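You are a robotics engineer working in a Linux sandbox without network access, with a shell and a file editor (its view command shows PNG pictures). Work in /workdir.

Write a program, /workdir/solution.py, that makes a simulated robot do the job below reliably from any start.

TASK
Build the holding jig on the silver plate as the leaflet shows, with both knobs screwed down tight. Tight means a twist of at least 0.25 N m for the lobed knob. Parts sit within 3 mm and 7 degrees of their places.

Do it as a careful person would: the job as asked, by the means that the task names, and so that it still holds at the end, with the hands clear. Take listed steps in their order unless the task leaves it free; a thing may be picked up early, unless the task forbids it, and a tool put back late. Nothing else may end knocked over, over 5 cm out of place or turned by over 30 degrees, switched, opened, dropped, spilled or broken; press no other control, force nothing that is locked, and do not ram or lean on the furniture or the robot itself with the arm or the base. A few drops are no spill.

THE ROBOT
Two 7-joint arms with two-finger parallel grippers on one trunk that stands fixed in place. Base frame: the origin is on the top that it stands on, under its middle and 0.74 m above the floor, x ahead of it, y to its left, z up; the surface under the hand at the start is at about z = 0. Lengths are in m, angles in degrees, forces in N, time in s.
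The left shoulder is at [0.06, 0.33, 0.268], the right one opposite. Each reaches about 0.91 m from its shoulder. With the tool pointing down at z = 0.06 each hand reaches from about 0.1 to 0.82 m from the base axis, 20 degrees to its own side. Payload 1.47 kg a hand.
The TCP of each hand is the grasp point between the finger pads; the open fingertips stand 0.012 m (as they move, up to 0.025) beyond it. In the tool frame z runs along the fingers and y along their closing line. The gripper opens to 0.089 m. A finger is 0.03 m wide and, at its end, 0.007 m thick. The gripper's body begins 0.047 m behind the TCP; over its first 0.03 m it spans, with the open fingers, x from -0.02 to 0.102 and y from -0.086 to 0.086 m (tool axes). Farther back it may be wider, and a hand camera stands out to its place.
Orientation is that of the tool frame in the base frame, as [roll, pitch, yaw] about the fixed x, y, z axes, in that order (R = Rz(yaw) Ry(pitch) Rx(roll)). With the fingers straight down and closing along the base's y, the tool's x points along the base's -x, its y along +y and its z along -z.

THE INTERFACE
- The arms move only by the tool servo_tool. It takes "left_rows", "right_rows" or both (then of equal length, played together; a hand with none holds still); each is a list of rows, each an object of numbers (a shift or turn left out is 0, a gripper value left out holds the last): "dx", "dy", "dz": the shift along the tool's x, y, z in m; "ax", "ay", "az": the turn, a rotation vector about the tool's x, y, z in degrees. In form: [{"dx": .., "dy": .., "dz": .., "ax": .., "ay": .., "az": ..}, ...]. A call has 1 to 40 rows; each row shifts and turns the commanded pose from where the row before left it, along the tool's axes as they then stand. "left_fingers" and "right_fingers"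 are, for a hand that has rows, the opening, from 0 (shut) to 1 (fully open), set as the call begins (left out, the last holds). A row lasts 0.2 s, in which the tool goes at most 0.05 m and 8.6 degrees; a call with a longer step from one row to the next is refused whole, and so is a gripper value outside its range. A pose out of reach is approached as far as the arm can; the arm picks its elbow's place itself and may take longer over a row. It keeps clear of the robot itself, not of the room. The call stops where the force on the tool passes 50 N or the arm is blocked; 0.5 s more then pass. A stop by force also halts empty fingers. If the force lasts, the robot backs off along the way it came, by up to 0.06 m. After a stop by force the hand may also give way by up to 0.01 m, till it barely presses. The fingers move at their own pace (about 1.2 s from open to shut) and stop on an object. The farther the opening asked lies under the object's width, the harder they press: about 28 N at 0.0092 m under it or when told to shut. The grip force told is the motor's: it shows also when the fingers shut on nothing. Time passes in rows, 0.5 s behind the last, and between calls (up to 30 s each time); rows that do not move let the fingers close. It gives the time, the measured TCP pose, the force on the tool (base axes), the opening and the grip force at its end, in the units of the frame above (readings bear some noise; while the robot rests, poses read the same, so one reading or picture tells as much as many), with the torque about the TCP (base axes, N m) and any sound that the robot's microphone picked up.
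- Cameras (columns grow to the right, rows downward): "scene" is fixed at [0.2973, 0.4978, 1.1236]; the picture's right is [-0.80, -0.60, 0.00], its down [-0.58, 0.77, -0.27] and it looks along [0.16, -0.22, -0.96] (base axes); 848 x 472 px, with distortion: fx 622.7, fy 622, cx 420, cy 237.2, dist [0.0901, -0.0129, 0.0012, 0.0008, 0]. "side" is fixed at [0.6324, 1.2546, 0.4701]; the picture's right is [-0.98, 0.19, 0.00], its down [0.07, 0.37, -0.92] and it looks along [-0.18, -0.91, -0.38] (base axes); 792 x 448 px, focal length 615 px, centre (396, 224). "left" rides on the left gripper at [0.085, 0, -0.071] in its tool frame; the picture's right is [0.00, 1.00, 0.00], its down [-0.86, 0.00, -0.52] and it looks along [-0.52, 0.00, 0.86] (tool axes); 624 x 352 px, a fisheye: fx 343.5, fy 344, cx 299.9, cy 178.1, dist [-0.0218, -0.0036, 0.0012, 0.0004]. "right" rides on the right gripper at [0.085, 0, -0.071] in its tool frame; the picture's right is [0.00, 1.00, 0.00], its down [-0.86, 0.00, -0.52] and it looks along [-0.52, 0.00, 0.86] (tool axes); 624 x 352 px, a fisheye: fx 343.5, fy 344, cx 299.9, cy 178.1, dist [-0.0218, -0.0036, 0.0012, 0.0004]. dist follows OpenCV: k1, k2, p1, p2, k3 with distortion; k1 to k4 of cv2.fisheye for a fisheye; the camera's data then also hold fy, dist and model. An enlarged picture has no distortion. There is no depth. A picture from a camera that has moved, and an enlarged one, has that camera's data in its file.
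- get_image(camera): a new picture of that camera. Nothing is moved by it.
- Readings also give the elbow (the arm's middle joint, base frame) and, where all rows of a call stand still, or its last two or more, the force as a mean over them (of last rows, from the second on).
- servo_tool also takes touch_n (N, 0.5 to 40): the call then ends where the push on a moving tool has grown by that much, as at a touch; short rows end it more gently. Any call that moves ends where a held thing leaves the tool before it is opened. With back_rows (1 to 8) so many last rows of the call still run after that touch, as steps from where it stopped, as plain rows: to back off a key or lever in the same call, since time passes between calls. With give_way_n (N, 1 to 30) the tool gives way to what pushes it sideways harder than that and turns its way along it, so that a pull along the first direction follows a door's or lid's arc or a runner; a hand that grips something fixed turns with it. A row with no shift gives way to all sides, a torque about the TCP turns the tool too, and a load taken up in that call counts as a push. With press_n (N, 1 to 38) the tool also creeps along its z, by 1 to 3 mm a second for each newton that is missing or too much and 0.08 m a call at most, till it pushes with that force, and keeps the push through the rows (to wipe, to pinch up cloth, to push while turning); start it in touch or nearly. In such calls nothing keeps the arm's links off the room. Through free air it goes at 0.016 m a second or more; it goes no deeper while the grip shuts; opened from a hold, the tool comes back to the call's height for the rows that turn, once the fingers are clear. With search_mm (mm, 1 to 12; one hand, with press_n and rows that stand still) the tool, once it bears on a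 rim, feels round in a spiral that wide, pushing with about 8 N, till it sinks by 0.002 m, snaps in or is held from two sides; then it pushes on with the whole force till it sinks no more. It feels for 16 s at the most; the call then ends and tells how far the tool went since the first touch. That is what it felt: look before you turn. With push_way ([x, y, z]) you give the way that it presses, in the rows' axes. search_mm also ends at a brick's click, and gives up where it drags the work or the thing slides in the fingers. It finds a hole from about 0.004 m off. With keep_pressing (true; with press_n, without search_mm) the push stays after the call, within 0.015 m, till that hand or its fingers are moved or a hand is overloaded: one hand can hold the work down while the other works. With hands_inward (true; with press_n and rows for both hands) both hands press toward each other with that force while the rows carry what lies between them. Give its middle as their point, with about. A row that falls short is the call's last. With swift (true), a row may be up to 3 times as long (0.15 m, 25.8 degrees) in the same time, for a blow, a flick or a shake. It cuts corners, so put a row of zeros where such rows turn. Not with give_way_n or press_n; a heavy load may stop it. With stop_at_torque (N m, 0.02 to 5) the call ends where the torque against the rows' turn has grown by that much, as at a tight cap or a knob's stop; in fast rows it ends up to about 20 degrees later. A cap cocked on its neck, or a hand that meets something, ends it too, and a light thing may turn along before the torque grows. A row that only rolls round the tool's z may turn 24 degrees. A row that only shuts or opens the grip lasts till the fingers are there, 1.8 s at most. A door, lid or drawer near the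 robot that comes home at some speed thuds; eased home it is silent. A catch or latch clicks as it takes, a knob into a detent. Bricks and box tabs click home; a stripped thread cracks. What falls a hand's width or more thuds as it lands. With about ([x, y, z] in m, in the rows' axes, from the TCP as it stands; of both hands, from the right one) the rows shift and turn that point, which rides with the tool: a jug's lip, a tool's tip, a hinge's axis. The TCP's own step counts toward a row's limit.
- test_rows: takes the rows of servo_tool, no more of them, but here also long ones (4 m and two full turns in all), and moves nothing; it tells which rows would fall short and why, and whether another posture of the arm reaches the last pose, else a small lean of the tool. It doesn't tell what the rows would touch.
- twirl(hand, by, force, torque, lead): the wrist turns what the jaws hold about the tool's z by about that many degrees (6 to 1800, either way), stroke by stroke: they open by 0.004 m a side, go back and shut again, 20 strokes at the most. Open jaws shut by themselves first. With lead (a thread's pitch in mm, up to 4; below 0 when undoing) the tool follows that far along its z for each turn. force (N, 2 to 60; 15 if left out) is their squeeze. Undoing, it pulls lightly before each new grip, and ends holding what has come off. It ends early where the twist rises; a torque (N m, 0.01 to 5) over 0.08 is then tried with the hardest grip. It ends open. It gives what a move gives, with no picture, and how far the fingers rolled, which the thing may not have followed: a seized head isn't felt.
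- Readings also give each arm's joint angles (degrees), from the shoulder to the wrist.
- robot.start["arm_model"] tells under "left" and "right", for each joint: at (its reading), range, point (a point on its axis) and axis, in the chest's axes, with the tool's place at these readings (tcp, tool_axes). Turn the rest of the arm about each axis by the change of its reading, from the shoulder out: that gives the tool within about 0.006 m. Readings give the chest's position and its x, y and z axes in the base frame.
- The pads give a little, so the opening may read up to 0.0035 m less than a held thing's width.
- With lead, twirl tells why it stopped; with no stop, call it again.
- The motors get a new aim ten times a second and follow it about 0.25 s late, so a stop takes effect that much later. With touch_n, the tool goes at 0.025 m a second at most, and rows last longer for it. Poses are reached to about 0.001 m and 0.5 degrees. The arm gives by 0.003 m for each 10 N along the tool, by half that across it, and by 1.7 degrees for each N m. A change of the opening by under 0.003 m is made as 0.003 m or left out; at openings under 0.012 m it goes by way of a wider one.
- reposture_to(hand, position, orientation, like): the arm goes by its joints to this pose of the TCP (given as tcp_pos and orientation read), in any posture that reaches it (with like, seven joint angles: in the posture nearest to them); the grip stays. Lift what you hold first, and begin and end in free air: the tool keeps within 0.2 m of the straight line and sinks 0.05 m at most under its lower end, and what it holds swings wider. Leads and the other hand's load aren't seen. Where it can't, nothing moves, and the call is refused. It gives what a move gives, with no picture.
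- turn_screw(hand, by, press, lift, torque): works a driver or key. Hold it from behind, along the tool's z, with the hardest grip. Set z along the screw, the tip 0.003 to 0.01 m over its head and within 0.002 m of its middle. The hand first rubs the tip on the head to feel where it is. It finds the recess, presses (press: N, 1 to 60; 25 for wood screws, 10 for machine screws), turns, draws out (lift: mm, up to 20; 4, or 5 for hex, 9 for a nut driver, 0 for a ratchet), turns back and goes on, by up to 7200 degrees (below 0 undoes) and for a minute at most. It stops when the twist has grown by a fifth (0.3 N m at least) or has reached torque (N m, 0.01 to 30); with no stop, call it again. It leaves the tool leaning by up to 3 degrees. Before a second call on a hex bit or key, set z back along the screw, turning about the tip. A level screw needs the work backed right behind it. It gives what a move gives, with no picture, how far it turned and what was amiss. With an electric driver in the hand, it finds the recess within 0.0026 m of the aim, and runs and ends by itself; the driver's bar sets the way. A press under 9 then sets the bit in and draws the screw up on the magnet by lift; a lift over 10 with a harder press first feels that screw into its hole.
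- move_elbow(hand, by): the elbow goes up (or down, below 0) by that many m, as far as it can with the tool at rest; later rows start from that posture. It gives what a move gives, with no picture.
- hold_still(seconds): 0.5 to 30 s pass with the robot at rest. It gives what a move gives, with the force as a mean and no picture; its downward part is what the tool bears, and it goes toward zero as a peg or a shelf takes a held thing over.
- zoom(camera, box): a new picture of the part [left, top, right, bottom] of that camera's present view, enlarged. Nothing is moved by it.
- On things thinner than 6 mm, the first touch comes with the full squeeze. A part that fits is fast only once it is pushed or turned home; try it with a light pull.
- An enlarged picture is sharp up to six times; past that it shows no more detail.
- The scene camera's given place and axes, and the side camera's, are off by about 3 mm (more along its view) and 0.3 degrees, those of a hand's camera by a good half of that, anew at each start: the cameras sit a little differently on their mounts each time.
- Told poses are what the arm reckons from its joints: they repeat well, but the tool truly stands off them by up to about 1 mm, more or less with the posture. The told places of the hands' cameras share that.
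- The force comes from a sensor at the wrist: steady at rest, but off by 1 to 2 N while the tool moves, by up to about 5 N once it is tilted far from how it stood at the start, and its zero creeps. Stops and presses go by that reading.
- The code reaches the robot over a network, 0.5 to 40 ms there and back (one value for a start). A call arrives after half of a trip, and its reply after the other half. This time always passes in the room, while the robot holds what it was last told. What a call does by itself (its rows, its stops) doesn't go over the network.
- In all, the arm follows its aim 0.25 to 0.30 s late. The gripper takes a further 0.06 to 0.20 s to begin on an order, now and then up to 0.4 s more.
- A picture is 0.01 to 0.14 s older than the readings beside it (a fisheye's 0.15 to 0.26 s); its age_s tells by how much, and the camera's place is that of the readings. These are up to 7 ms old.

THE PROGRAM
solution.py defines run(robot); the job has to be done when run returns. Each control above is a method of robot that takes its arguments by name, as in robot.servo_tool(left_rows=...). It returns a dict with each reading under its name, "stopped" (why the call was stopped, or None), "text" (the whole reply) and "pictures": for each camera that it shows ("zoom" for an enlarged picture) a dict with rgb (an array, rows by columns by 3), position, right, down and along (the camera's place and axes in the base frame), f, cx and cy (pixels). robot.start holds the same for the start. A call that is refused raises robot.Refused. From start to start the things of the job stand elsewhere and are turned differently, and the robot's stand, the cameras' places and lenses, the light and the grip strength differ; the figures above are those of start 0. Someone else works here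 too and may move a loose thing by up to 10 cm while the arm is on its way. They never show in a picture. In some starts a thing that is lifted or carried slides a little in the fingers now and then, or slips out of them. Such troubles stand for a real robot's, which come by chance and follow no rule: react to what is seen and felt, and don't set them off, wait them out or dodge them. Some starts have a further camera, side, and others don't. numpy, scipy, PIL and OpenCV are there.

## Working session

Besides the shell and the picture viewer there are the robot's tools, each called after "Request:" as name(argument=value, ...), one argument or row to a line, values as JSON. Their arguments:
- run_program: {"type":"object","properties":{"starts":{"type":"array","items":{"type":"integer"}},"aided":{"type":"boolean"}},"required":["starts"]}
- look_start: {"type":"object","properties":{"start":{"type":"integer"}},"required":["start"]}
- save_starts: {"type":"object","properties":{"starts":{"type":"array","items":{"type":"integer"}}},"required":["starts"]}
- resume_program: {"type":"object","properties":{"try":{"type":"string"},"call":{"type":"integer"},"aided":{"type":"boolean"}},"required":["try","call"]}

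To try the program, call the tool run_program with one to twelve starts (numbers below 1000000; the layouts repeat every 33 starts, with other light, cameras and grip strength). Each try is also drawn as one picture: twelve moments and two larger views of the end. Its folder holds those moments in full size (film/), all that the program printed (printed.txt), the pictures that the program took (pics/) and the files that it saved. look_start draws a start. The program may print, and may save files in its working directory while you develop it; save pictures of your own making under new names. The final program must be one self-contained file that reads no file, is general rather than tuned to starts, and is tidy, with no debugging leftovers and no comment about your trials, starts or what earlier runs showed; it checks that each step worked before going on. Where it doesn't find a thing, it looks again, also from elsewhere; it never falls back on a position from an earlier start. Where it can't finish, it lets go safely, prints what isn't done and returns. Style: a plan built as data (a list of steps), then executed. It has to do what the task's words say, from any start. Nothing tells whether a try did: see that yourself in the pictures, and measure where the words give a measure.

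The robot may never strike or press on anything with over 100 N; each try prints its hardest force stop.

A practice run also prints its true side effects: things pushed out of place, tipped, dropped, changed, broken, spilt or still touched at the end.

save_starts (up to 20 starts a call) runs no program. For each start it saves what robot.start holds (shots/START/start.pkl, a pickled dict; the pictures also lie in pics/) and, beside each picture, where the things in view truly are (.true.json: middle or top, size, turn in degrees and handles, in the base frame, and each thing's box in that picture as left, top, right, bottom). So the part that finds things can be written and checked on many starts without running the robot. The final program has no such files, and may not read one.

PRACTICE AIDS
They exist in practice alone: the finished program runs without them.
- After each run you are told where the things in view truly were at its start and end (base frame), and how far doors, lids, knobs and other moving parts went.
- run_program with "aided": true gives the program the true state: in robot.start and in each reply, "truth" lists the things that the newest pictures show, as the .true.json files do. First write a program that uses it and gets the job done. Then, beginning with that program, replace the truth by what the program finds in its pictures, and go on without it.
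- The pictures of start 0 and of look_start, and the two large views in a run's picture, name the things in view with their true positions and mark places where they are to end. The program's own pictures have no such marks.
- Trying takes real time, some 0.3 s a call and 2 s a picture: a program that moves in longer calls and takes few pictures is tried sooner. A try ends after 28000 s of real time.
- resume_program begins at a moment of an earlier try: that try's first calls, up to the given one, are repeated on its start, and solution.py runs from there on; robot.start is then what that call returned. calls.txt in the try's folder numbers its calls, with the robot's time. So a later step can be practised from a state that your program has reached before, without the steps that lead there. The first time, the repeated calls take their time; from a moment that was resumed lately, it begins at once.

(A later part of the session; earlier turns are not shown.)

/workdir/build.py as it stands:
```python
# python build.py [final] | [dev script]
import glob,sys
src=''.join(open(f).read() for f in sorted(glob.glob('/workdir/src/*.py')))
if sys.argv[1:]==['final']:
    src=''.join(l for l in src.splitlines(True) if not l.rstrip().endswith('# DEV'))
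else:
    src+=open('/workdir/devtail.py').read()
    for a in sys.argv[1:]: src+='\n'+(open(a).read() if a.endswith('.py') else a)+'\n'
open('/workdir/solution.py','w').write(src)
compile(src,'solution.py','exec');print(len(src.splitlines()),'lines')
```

```bash
cd /workdir && cat src/h_fitter.py; cat dv.py
```

```text
# ---------------------------------------------------------------------------------------------
# Fitting the parts
# ---------------------------------------------------------------------------------------------

TIGHT = 0.4  # N m, with a margin over the 0.25 that the job asks for


@dataclass
class Hold:
    """A part between the fingers."""
    part: Part
    pose: np.ndarray  # in the tool frame
    width: int
    opening: int
    failures: int = 0

    def as_grasps(self):
        return Grasps(*(np.array([value]) for value in (inverse(self.pose), self.width, self.opening, 0.0)))


class Fitter:
    """Takes parts from the bench to their seats, by way of the bench where one grasp won't do."""

    def __init__(self, bench):
        self.bench, self.hand = bench, bench.hand
        self.hold = None
        self.placed = None  # a part that was let go at its seat and has not been checked

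    @property
    def held(self):
        return self.hold.part.at(self.hand.pose @ self.hold.pose)

    def fit_part(self, step):
        """Carries out one step of the plan, and starts afresh wherever something goes wrong."""
        bench, trouble = self.bench, None
        for _ in range(20):
            try:
                if self.placed:
                    return self.finish(step)
                if not self.hold:
                    if bench.lost or all(thing.part is not step.part for thing in bench.stock):
                        bench.find_lost()
                    self.pick(*self.choose(step))
                self.deliver(step)
            except Setback as setback:
                note("SETBACK", step.part.name, str(setback)[:150])  # DEV
                trouble = setback
                self.recover()
        raise Setback(f"the {step.part.name} could not be seated ({trouble})")

    def recover(self):
        """Notes a part that has left the fingers, and lifts the hand off the work."""
        hand = self.hand
        if self.hold and hand.gap < self.hold.width - 5:
            self.bench.lost, self.hold = self.held, None
        if hand.pose[2, 3] < 0.17:
            with suppress(Setback):
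                hand.feel([shifted(hand.pose, 0.02 * UP)], 15)

    def stand_down(self):
        """Lays down whatever is held and takes the hand clear of the work."""
        for _ in range(3):
            with suppress(Setback):
                while self.hold:
                    goals, costs = self.resting_places(self.hold.part, self.hold.as_grasps(), True)
                    self.lay_down(goals[costs.argmin()])
                return self.bench.park()
            self.recover()

    # Choosing ----------------------------------------------------------------------------------

    def seatings(self, step, grasps, wanted, terrain):
        """The cost of each grasp (columns) at the seat, for each of the part's twins (rows)."""
        part, seat = step.part, self.bench.plate.pose @ step.seat
        if part.pitch:
            on_axis = np.hypot(*grasps.poses[:, :2, 3].T) < 3 * MM
            wanted = wanted & on_axis & (grasps.poses[:, 2, 2] < -np.cos(np.radians(5)))
        goals = [seat @ at(z=part.slack) @ twin for twin in part.twins]
        return rate_grasps(grasps, goals, terrain, seat[:3, 2], max(HOVER, (part.entry + 20) * MM), wanted)

    def resting_places(self, part, grasps, wanted, terrain=None, drops=(0, 8, 20)):
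        """Poses in which to lay a part down, the more upright the better, and the grasps' costs."""
        terrain = terrain or self.bench.terrain()
        spot = shift(*self.bench.free_spot(terrain))
        goals, costs = [], []
        for (rest, firm), drop in product(part.rests, drops):
            if firm:
                poses = [at(z=drop) @ spot @ heading @ rest for heading in ROUND[::2]]
                tilt = min(angle_between((rest @ twin)[:3, 2], UP) for twin in part.twins)
                goals += poses
                costs.append(rate_grasps(grasps, poses, terrain, wanted=wanted) + 7 + tilt / 9 + drop / 2)
        return goals, np.vstack(costs)

    def choose(self, step):
        """The part, and the hold on it, that promise the easiest passage to the seat."""
        bench, part = self.bench, step.part
        grasps, options = grasps_of(part), []
        for thing in (thing for thing in bench.stock if thing.part is part):
            terrain = bench.terrain(without=thing)
            picks = rate_grasps(grasps, [thing.pose @ twin for twin in part.twins], terrain)
            holding = grasps.costs + picks.min(0)
            wanted = np.isfinite(holding)
            onward = self.seatings(step, grasps, wanted, terrain).min(0)
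            if wanted.any() and (holding + onward).min() > holding.min() + 8:
                onward = np.minimum(onward, self.resting_places(part, grasps, wanted, terrain, [0])[1].min(0))
            costs = holding + np.minimum(onward, 50)
            best = costs.argmin()
            distance = np.linalg.norm(thing.centre - (bench.plate.pose @ step.seat)[:3, 3])
            in_the_way = bench.plate.holds([thing.centre * (1, 1, 0) + 0.009 * UP], -0.01)[0]
            options.append((costs[best] + 5 * distance - 30 * in_the_way, thing,
                            part.twins[picks[:, best].argmin()], best))
        cost, thing, twin, best = min(options, key=lambda option: option[0], default=[np.inf] * 4)
        if np.isinf(cost):
            raise Setback(f"no {part.name} can be grasped")
        note("choose", thing, cost, "grasp", grasps.poses[best][:3, 3] / MM, angle_between(grasps.poses[best][:3, 2], -UP))  # DEV
        thing.pose = thing.pose @ twin
        return thing, Hold(part, inverse(grasps.poses[best]), grasps.widths[best], grasps.openings[best])

    def deliver(self, step):
        """Takes the held part to its seat, or else lays it down for a better grasp."""
        hold, terrain = self.hold, self.bench.terrain()
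        seatings = self.seatings(step, hold.as_grasps(), hold.failures < 4, terrain)
        goals, rests = self.resting_places(hold.part, hold.as_grasps(), seatings.min() > 8, terrain)
        note("deliver", seatings.min(), rests.min())  # DEV
        if seatings.min() < rests.min():
            self.seat(step, step.part.twins[seatings.argmin()])
        elif np.isfinite(rests.min()):
            self.lay_down(goals[rests.argmin()])
        else:
            self.lay_down(self.as_held())

    def as_held(self):
        """A pose just over a free spot that the part reaches with the tool straight down."""
        spot = self.bench.free_spot(self.bench.terrain())
        bearing = np.degrees(np.arctan2(*(spot - SHOULDER)[1::-1]))
        tool = shift(*spot) @ turn("z", bearing + 180) @ TOOL_DOWN
        points = np.vstack([carry(self.hold.pose, self.hold.part.model.corners), hand_points(self.hold.width)])
        return shifted(tool, -carry(tool, points)[:, 2].min() * UP) @ self.hold.pose

    # Picking up and laying down ----------------------------------------------------------------

    def track(self, thing):
        """Looks at a part that is about to be picked up, and corrects its pose."""
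        view = self.hand.look(thing.centre + (thing.model.radius + 10 * MM) * BALL)
        screens = [other for other in self.bench.things_near(thing.centre) if other is not thing]
        poses = [turn("z", angle, thing.centre) @ thing.pose for angle in (0, -6, 6)]
        guess = search(thing.model, [view], poses, offsets_within(9, 0.7), screens, 0.7 * MM)[0][1]
        ties = freedom((3, 3, 0.5), (0.7, 0.7, 5))
        options = [refine(thing.part.at(pose), [view], screens, ties, lookalikes=False)
                   for pose in (thing.pose, guess)]
        score, found = options[1] if options[1][0] > options[0][0] + 0.03 else options[0]
        note("track", found, score, apart(found.pose, thing.pose))  # DEV
        thing.pose = found.pose
        return score > 0.4

    def pick(self, thing, hold):
        bench, hand = self.bench, self.hand
        grasp = inverse(hold.pose)
        way = way_out(thing.pose @ grasp, UP)
        bench.travel(shifted(thing.pose @ grasp, HOVER * way), hold.opening)
        is_there = self.track(thing)
        bench.stock.remove(thing)
        bench.lost = thing
        tool = thing.pose @ grasp
        if not is_there:
            bench.shunned.append(tool)
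            raise Setback(f"the {thing.part.name} is not where it was")
        hover = shifted(tool, (HOVER - 4 * MM) * way)
        hand.feel([hover, tool], 6)
        offset = inverse(hand.pose) @ tool
        if np.linalg.norm(offset[:3, 3]) < 3 * MM:
            hand.set_fingers(0)
            note("grip", hand.gap, hold.width, offset[:3, 3] / MM, hand.read("force"))  # DEV
            if abs(hand.gap - hold.width) < 3.5:
                hold.pose = shift(offset[0, 3], 0, offset[2, 3]) @ hold.pose
                self.hold, bench.lost = hold, None
                return hand.follow([shifted(tool, 0.035 * UP)], stride=12 * MM)
            hand.set_fingers(hold.opening)
        bench.shunned.append(tool)
        hand.follow([hover], stride=15 * MM)
        raise Setback(f"the fingers did not close on the {thing.part.name}")

    def carry_to(self, pose):
        """Carries the held part to a pose."""
        hold = self.hold
        load = carry(hold.pose, hold.part.model.skin[::4])
        self.bench.travel(pose @ inverse(hold.pose), load=load)
        self.check_grip()

    def check_grip(self):
        if self.hand.gap < self.hold.width - 5:
            raise Setback(f"the {self.hold.part.name} has left the fingers")

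    def check_hold(self, view):
        """Measures how the part sits in the fingers; tells whether it has shifted much."""
        hold, tool = self.hold, self.hand.pose
        part, expected = hold.part, self.held
        steady = refine(expected, [view], (), freedom((0.6, 0.2, 0.6), (0.5, 1, 0.5), tool), lookalikes=False)
        pad = np.array([0, 0, fingertip(hold.width) - 8]) * MM
        poses = [tool @ shift(*offset) @ turn("y", angle, pad) @ hold.pose
                 for offset in offsets_within(21, 7, np.eye(3)[::2]) if offset @ tool[2, :3] < 8 * MM
                 for angle in (0, -7, 7, -15, 15, -25, 25)]
        guesses = search(part.model, [view], poses, offsets_within(5, 1, tool[:3, ::2].T[:2]),
                         grain=0.8 * MM, keep=3, every=2)
        slid = max((refine(part.at(pose), [view], (), freedom((3, 0.2, 3), (0.5, 5, 0.5), tool),
                           (3, 2, 1.5, 1, 0.7, 0.5), lookalikes=False) for _, pose in guesses),
                   key=lambda option: option[0])
        found = slid[1] if slid[0] > steady[0] + (0.02 if hold.failures else 0.08) else steady[1]
        note("hold", steady[0], tool[:3, :3].T @ (steady[1].centre - expected.centre) / MM, apart(steady[1].pose, expected.pose)[1], "slid", slid[0], tool[:3, :3].T @ (slid[1].centre - expected.centre) / MM, apart(slid[1].pose, expected.pose)[1])  # DEV
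        hold.pose = inverse(tool) @ found.pose
        distance, angle = apart(found.pose, expected.pose)
        return distance > 5 or angle > 6

    def release(self):
        """Opens the fingers; returns the part as it was let go."""
        thing = self.held
        self.hand.set_fingers(self.hold.opening)
        self.hold = None
        return thing

    def withdraw(self, axis):
        hand = self.hand
        hand.follow([shifted(hand.pose, HOVER * way_out(hand.pose, axis))], stride=20 * MM)

    def lay_down(self, goal):
        hand = self.hand
        self.carry_to(shifted(goal, 0.03 * UP))
        if self.check_hold(hand.look(carry(self.held.pose, 1.5 * self.held.model.corners))):
            return
        tool = goal @ inverse(self.hold.pose)
        height = carry(goal, self.hold.part.model.corners)[:, 2].min()
        hand.feel([shifted(tool, 0.025 * UP), shifted(tool, -(height + 3 * MM) * UP)], 3, stride=3 * MM)
        self.check_grip()
        thing = self.release()
        thing.pose = shifted(thing.pose, -carry(thing.pose, thing.model.corners)[:, 2].min() * UP)
        self.bench.stock.append(thing)
        self.withdraw(UP)

    # Seating -----------------------------------------------------------------------------------

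    def sight_seat(self, step, thing):
        """Looks at a seat and a part; returns the view and the jig's things as they appear in it."""
        bench = self.bench
        place = (bench.plate.pose @ step.seat)[:3, 3]
        view = self.hand.look(np.vstack([carry(thing.pose, thing.model.corners), place + 0.045 * BALL[[0, 1, 3, 4]]]))
        motion = fit(bench.jig, [view], freedom((1.5, 1.5, 0.5), (0.1, 0.1, 0.4)), [thing],
                     (3, 2, 1.5, 1, 0.7, 0.5))
        note("sight", (carry(motion, place) - place) / MM)  # DEV
        return view, [Thing(other.model, motion @ other.pose) for other in bench.jig]

    def seat(self, step, twin):
        """Lowers the held part into its seat by feel, and lets go of it there."""
        hand, hold, part = self.hand, self.hold, step.part
        self.carry_to(self.bench.plate.pose @ step.seat @ at(z=part.entry + 20) @ twin)
        view, jig = self.sight_seat(step, self.held)
        if self.check_hold(view):
            return
        seat = jig[0].pose @ step.seat
        inward = -seat[:3, 2]

        def tool_at(height):
            return seat @ at(z=height) @ twin @ inverse(hold.pose)

        def height():
            self.check_grip()
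            return (inverse(seat) @ self.held.pose @ inverse(twin))[2, 3] / MM

        hand.feel([tool_at(part.entry + 15), tool_at(part.slack - 2.5)], 5, stride=(3 + part.entry / 50) * MM)
        note("felt", height())  # DEV
        before = part.entry + 5
        while part.slack + 1.8 < height() < before - 2:
            before = height()
            hand.press(inward, 12, search_mm=3)
            note("searched", height(), hand.read("force"), (inverse(seat) @ self.held.pose)[:2, 3] / MM)  # DEV
        if height() > part.slack + 2.5:
            hold.failures += 1
            hand.follow([tool_at(max(part.entry, height()) + 15)], stride=10 * MM)
            if hold.failures % 2 == 0 and part.lookalikes:
                hold.pose = hold.pose @ part.lookalikes[0]
            raise Setback(f"the {part.name} would not go in")
        if part.pitch:
            hand.press(inward, 4, [{"az": 15}] * int(min(8, (hand.joints[6] + 168) / 15)))
        elif not part.slack:
            hand.press(inward, 10)
        note("pressed", height(), hand.read("force"))  # DEV
        self.placed = self.release()
        self.withdraw(-inward)

    def finish(self, step):
        """Checks by eye that a part is in its seat, and screws it down if it has a thread."""
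        part, tight = step.part, not step.part.pitch
        for _ in range(10):
            offset = self.measure(step)
            if offset is None or (tight and not part.pitch and offset[2, 3] > 2.5 * MM):
                break
            if tight and offset[2, 3] < 2.5 * MM:
                self.bench.built.append((part, step.seat))
                self.placed = None
                return
            tight = self.screw(step, offset, undo=tight)
        self.bench.lost, self.placed = self.placed, None
        raise Setback(f"the {part.name} is not in its seat")

    def measure(self, step):
        """How a part stands off its seat, or None if it is not seen there even from elsewhere."""
        bench, part = self.bench, step.part
        expected = part.at(bench.plate.pose @ step.seat)
        for attempt in range(3):
            if attempt:
                views = [view]
                bench.strangers.append(self.placed)
                try:
                    bench.view_of(expected.centre, 0.05, (0.17, 0.21), (30, 42, 55), views)
                finally:
                    bench.strangers.remove(self.placed)
            view, jig = self.sight_seat(step, expected)
            seat = jig[0].pose @ step.seat
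            poses = [seat @ turn("z", angle) for angle in range(0, 60 if part.pitch else 1, 6)]
            offsets = np.arange(0, part.entry + 3, 0.7)[:, None] * MM * seat[:3, 2]
            guesses = [search(part.model, [view], poses, some, jig, 0.7 * MM)[0][1] for some in (offsets[:2], offsets)]
            ties = freedom((0.7, 0.7, 1), (0.7, 0.7, 4), seat)
            options = [refine(part.at(pose), [view], jig, ties, lookalikes=False) for pose in guesses]
            score, thing = options[1] if options[1][0] > options[0][0] + 0.05 else options[0]
            offset = inverse(seat) @ thing.pose
            note("measure", score, offset[:3, 3] / MM, apart(seat, thing.pose)[1], options[1][0])  # DEV
            if score > 0.5 and np.linalg.norm(offset[:2, 3]) < 3 * MM:
                self.placed = thing
                if part.pitch or offset[2, 3] < 2.5 * MM or attempt:
                    return offset
        return None

    def screw(self, step, offset, undo):
        """Turns a knob that stands on its stud; tells whether the twist rose to the full torque."""
        bench, hand, part = self.bench, self.hand, step.part
        knob = bench.plate.pose @ step.seat
        knob = shift(*self.placed.pose[:2, 3], knob[2, 3] + offset[2, 3]) @ flattened(self.placed.pose @ inverse(shift(*self.placed.pose[:3, 3] * 0)))
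        raise NotImplementedError


# ---------------------------------------------------------------------------------------------
# The plan
# ---------------------------------------------------------------------------------------------

@dataclass(eq=False)
class Step:
    part: Part
    side: str
    seat: np.ndarray  # in the plate's frame


def pair(part, x, y, z, pose=np.eye(4), mirrored=False):
    """The two steps that fit a part on the left and on the right of the plate."""
    return [Step(part, "left", at(-x, y, z) @ pose),
            Step(part, "right", at(x, y, z) @ (HALF_TURN if mirrored else np.eye(4)) @ pose)]


PLAN = [
    *pair(POST, 44, 71, 18),
    *pair(RISER, 44, 18, 17.5),
    *pair(CELL, 44, 18, 48.5),
    *pair(PAD, 44, 18, 63.5),
    *pair(HOLDER, 44, -57, 18),
    *pair(PROBE, 44, -57, 18, HOLDER_MOUTH @ at(z=-21)),
    *pair(TOWER, 100, 18, 18, mirrored=True),
    *pair(ARM, 100, 18, 90, mirrored=True),
    *pair(WASHER, 100, 18, 102),
    *pair(KNOB, 100, 18, 108.5),
]


def run(robot):
    bench = Bench(robot, [step.part for step in PLAN])
    fitter = Fitter(bench)
    steps = list(PLAN)
    try:
        bench.stow_right_arm()
        bench.survey()
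        while steps:
            fitter.fit_part(steps[0])
            steps.pop(0)
    except Setback as setback:
        print(f"Stopped: {setback}.")
        print("Not done:", ", ".join(f"{step.side} {step.part.name}" for step in steps))
    fitter.stand_down()
# dev prelude: loads the dev build and helpers
import subprocess,glob,json,time,sys,pickle
subprocess.run([sys.executable,'/workdir/build.py'],stdout=subprocess.DEVNULL) if 0 else None
_src=''.join(open(f).read() for f in sorted(glob.glob('/workdir/src/*.py')))+open('/workdir/devtail.py').read()
open('/workdir/all.py','w').write(_src);exec(compile(_src,'/workdir/all.py','exec'))
np.set_printoptions(suppress=True,linewidth=170,precision=2)
exec('def yaw'+open('/workdir/dimfit.py').read().split('def yaw')[1])
def picture(path):
    d=json.load(open(path+'.json'));d['rgb']=cv2.imread(path+'.png')[...,::-1].copy();return d
def scene_of(run,k=1): return picture(sorted(glob.glob(run+'/pics/*_scene.png'))[k][:-4])
def state(run,n):
    s=pickle.load(open(f'runs/{run}/state{n}.pkl','rb'))
    b=Bench.__new__(Bench);b.needed=PARTS*2;b.plate=Thing(PLATE,s['plate']);b.shunned=[];b.hand=None
    for k in ('trays','leaflets','stock','strangers'): setattr(b,k,[_unpack(x) for x in s[k]])
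    b.built=[(st.part,st.seat) for st in PLAN[:n]];b.fixtures=[Thing(ROBOT,np.eye(4))]
    b.overview=Overview.__new__(Overview);b.overview.grid=Grid(4*MM);b.overview.bench=cv2.imdecode(np.frombuffer(s['mask'],np.uint8),0)
    return b
```

```bash
cd /workdir && grep -n "def screw" -A45 runs/013_start43/solution.py | head -90; grep -n "twirl" runs/013_start43/moves.txt | cut -c1-700; tail -30 runs/013_start43/log.txt
```

```text
1810:    def screw_on(self, step, seat, height):
1811-        hand, part = self.hand, step.part
1812-        note("knob touch", height(), hand.read("force"))  # DEV
1813-        hand.servo([{"az": 15}] * 8, press_n=4)
1814-        note("knob started", height(), hand.read("force"), hand.read("moment"))  # DEV
1815-        for _ in range(5):
1816-            stopped = hand.call("twirl", hand=hand.side, by=1800, torque=0.4, lead=part.pitch)
1817-            note("twirl", height(), hand.read("force"), hand.read("moment"), stopped, hand.reading["text"][:600])  # DEV
1818-            if stopped:
1819-                break
1820-
1821-    def confirm(self, step):
1822-        """Checks by eye that a part is in its seat."""
1823-        bench, part = self.bench, step.part
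1824-        view, seat = self.sight_seat(step, [part.at(bench.plate.pose @ step.seat)])
1825-        score, thing = refine(part.at(seat), [view], bench.jig, freedom((1, 1, 1), (1, 1, 2)), lookalikes=False)
1826-        note("confirm", score, (inverse(seat) @ thing.pose)[:3, 3] / MM, apart(seat, thing.pose)[1])  # DEV
1827-        bench.built.append((part, step.seat))
1828-        self.lost = None
1829-
1830-
1831-# ---------------------------------------------------------------------------------------------
1832-# The plan
1833-# ---------------------------------------------------------------------------------------------
1834-
1835-@dataclass(eq=False)
1836-class Step:
1837-    part: Part
1838-    side: str
1839-    seat: np.ndarray  # in the plate's frame
1840-
1841-
1842-def pair(part, x, y, z, pose=np.eye(4), mirrored=False):
1843-    """The two steps that fit a part on the left and on the right of the plate."""
1844-    return [Step(part, "left", at(-x, y, z) @ pose),
1845-            Step(part, "right", at(x, y, z) @ (HALF_TURN if mirrored else np.eye(4)) @ pose)]
1846-
1847-
1848-PLAN = [
1849-    *pair(POST, 44, 71, 18),
1850-    *pair(RISER, 44, 18, 18),
1851-    *pair(CELL, 44, 18, 48),
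1852-    *pair(PAD, 44, 18, 64),
1853-    *pair(HOLDER, 44, -57, 18),
1854-    *pair(PROBE, 44, -57, 18, HOLDER_MOUTH @ at(z=-20)),
1855-    *pair(TOWER, 100, 18, 18, mirrored=True),
230:770.5 twirl {'hand': 'left', 'by': 1800, 'torque': 0.4, 'lead': 1.25} -> [0.5367, 0.3961, 0.142] F[0.0, -0.3, 0.2] M[0.07, -0.02, 0.01] gap54.7 q[-9, 9, 2, 121, 0, 51, -154] t: 770.5 | left_tcp_pos: [0.5367, 0.3961, 0.142] | left_orientation: [179.6, -0.7, -146.2] | left_force: [0.0, -0.3, 0.2] | left_mean force: [0.11, -0.31, -0.18] | left_moment: [0.07, -0.02, 0.01] | left_finger_gap: 0.0547 | left_finger_force: 0.0 | left_joint angles: [-9.3, 8.7, 1.5, 121.1, -0.3, 51.0, -153.8] | left_elbow: [0.1549, 0.3442, 0.5499] | right_tcp_pos: [0.2199, -0.3502, 0.3602] | right_orientation: [179.9
231:834.2 twirl {'hand': 'left', 'by': 1800, 'torque': 0.4, 'lead': 1.25} -> [0.5373, 0.3959, 0.1396] F[-0.3, -0.3, 0.6] M[0.07, -0.06, 0.0] gap54.7 q[-14, 9, 6, 122, -2, 50, -152] t: 834.2 | left_tcp_pos: [0.5373, 0.3959, 0.1396] | left_orientation: [179.3, 0.2, -146.2] | left_force: [-0.3, -0.3, 0.6] | left_mean force: [-0.14, -0.35, 0.52] | left_moment: [0.07, -0.06, 0.0] | left_finger_gap: 0.0547 | left_finger_force: 0.1 | left_joint angles: [-13.7, 8.6, 6.2, 122.0, -2.2, 49.6, -152.3] | left_elbow: [0.1539, 0.3471, 0.55] | right_tcp_pos: [0.2199, -0.3502, 0.3602] | right_orientation: [179.9,
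232:869.5 twirl {'hand': 'left', 'by': 1800, 'torque': 0.4, 'lead': 1.25} -> [0.5372, 0.3958, 0.1393] F[-0.2, -0.2, 0.3] M[0.05, -0.05, 0.01] gap54.7 q[-3, 9, -4, 122, 0, 50, 1] t: 869.5 | left_tcp_pos: [0.5372, 0.3958, 0.1393] | left_orientation: [-179.2, 0.4, 8.1] | left_force: [-0.2, -0.2, 0.3] | left_mean force: [-0.22, -0.05, 0.4] | left_moment: [0.05, -0.05, 0.01] | left_finger_gap: 0.0547 | left_finger_force: 0.1 | left_joint angles: [-3.4, 8.8, -4.3, 121.7, -0.2, 50.0, 0.6] | left_elbow: [0.1561, 0.34, 0.55] | right_tcp_pos: [0.2199, -0.3502, 0.3602] | right_orientation: [179.9, 0.0, -
250:983.3 twirl {'hand': 'left', 'by': 1800, 'torque': 0.4, 'lead': 1.25} -> [0.3957, 0.2547, 0.1404] F[-0.2, -0.3, 0.3] M[0.07, -0.06, 0.0] gap54.7 q[30, -17, -17, 149, -6, 48, -158] t: 983.3 | left_tcp_pos: [0.3957, 0.2547, 0.1404] | left_orientation: [180.0, -0.7, -175.6] | left_force: [-0.2, -0.3, 0.3] | left_mean force: [-0.11, -0.32, 0.21] | left_moment: [0.07, -0.06, 0.0] | left_finger_gap: 0.0547 | left_finger_force: 0.1 | left_joint angles: [29.6, -17.3, -17.1, 149.3, -6.4, 48.1, -157.9] | left_elbow: [0.0331, 0.3628, 0.563] | right_tcp_pos: [0.2199, -0.3501, 0.3601] | right_orientation: [1
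251:1047.3 twirl {'hand': 'left', 'by': 1800, 'torque': 0.4, 'lead': 1.25} -> [0.3957, 0.2546, 0.1361] F[-0.1, -0.2, 0.3] M[0.06, -0.05, -0.01] gap54.7 q[28, -17, -15, 150, -7, 47, -158] t: 1047.3 | left_tcp_pos: [0.3957, 0.2546, 0.1361] | left_orientation: [179.2, 0.0, -176.0] | left_force: [-0.1, -0.2, 0.3] | left_mean force: [-0.06, -0.28, 0.21] | left_moment: [0.06, -0.05, -0.01] | left_finger_gap: 0.0547 | left_finger_force: 0.2 | left_joint angles: [28.3, -16.9, -15.4, 149.9, -7.1, 46.8, -157.5] | left_elbow: [0.0338, 0.36, 0.5631] | right_tcp_pos: [0.2199, -0.3502, 0.3602] | right_orientation: [
252:1073.1 twirl {'hand': 'left', 'by': 1800, 'torque': 0.4, 'lead': 1.25} -> [0.3954, 0.2546, 0.1359] F[0.0, -0.2, 0.2] M[0.05, -0.02, -0.01] gap54.7 q[20, -17, -7, 150, -4, 46, -97] t: 1073.1 | left_tcp_pos: [0.3954, 0.2546, 0.1359] | left_orientation: [179.8, 0.6, -112.4] | left_force: [0.0, -0.2, 0.2] | left_mean force: [-0.14, -0.3, 0.29] | left_moment: [0.05, -0.02, -0.01] | left_finger_gap: 0.0547 | left_finger_force: 0.1 | left_joint angles: [19.8, -16.6, -6.8, 150.3, -3.6, 46.4, -96.7] | left_elbow: [0.0302, 0.347, 0.5641] | right_tcp_pos: [0.2199, -0.3502, 0.3602] | right_orientation: [179
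left_joint angles: [28.3, -16.9, -15.4, 149.9, -7.1, 46.8, -157.5]
left_elbow: [0.0338, 0.36, 0.5631]
right_tcp_pos: [0.2199, -0.3502, 0.3602]
right_orientation: [179.9, 0.0, -180.0]
right_force: [0.9, -0.8, 1.1]
right_mean force: [0.9, -0.71, 1.08]
right_moment: [0.11, 0.14, 0.0]
right_finger_gap: 0.0888
right_finger_force: 0.1
right_joint angles: [34.1, -66.3
1073 #80 twirl -1.33 (0.00 -0.20 0.20) (0.05 -0.02 -0.01) the twist at the wrist rose to the torque asked for t: 1073.1
left_tcp_pos: [0.3954, 0.2546, 0.1359]
left_orientation: [179.8, 0.6, -112.4]
left_force: [0.0, -0.2, 0.2]
left_mean force: [-0.14, -0.3, 0.29]
left_moment: [0.05, -0.02, -0.01]
left_finger_gap: 0.0547
left_finger_force: 0.1
left_joint angles: [19.8, -16.6, -6.8, 150.3, -3.6, 46.4, -96.7]
left_elbow: [0.0302, 0.347, 0.5641]
right_tcp_pos: [0.2199, -0.3502, 0.3602]
right_orientation: [179.9, 0.0, -180.0]
right_force: [0.9, -0.8, 1.1]
right_mean force: [0.89, -0.87, 1.02]
right_moment: [0.12, 0.14, 0.0]
right_finger_gap: 0.0888
right_finger_force: 0.1
right_joint angles: [34.1, -66.3, 
1076 #81 sight (-0.18 -0.02 -0.19) 0.35
1076 #81 confirm 0.46 (0.60 0.62 -0.43) 0.80
```

```bash
cd /workdir && ls runs/013_start43 | head -40; cat runs/013_start43/calls.txt | tail -40 | cut -c1-250; cat runs/013_start43/printed.txt | head; ls runs
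```

```text
calls.txt
film
film.png
log.txt
moves.txt
pics
printed.txt
solution.py
state0.pkl
state1.pkl
state10.pkl
state11.pkl
state12.pkl
state13.pkl
state14.pkl
state15.pkl
state16.pkl
state17.pkl
state18.pkl
state19.pkl
state2.pkl
state3.pkl
state4.pkl
state5.pkl
state6.pkl
state7.pkl
state8.pkl
state9.pkl
views.pkl
300 688.5 s zoom
301 691.9 s servo_tool
302 693.3 s servo_tool
303 695.3 s servo_tool
304 699.3 s servo_tool
305 699.3 s zoom
306 703.1 s servo_tool
307 705.3 s servo_tool
308 770.5 s twirl
309 834.2 s twirl
310 869.5 s twirl
311 870.9 s servo_tool
312 872.8 s servo_tool
313 872.9 s zoom
314 877.5 s servo_tool
315 877.5 s zoom
316 881.0 s servo_tool
317 882.4 s servo_tool
318 884.4 s servo_tool
319 889.9 s servo_tool
320 889.9 s zoom
321 893.2 s servo_tool
322 894.6 s servo_tool
323 896.5 s servo_tool
324 899.7 s servo_tool
325 899.7 s zoom
326 903.0 s servo_tool
327 904.4 s servo_tool
328 906.3 s servo_tool
329 910.0 s servo_tool
330 910.0 s zoom
331 913.7 s servo_tool
332 915.9 s servo_tool
333 983.3 s twirl
334 1047.3 s twirl
335 1073.1 s twirl
336 1074.5 s servo_tool
337 1076.4 s servo_tool
338 1076.5 s zoom
339 1083.8 s servo_tool
002_start0
003_start0
004_start1
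004_start14
004_start19
004_start4
005_start12
006_start17
007_start1
007_start13
007_start16
007_start3
007_start5
007_start7
007_start8
008_start33
008_start34
008_start35
008_start36
008_start37
008_start38
008_start40
008_start44
008_start46
008_start49
008_start51
008_start52
009_start34
009_start37
009_start40
009_start49
010_start41
011_start41
012_start41
013_start33
013_start41
013_start43
```

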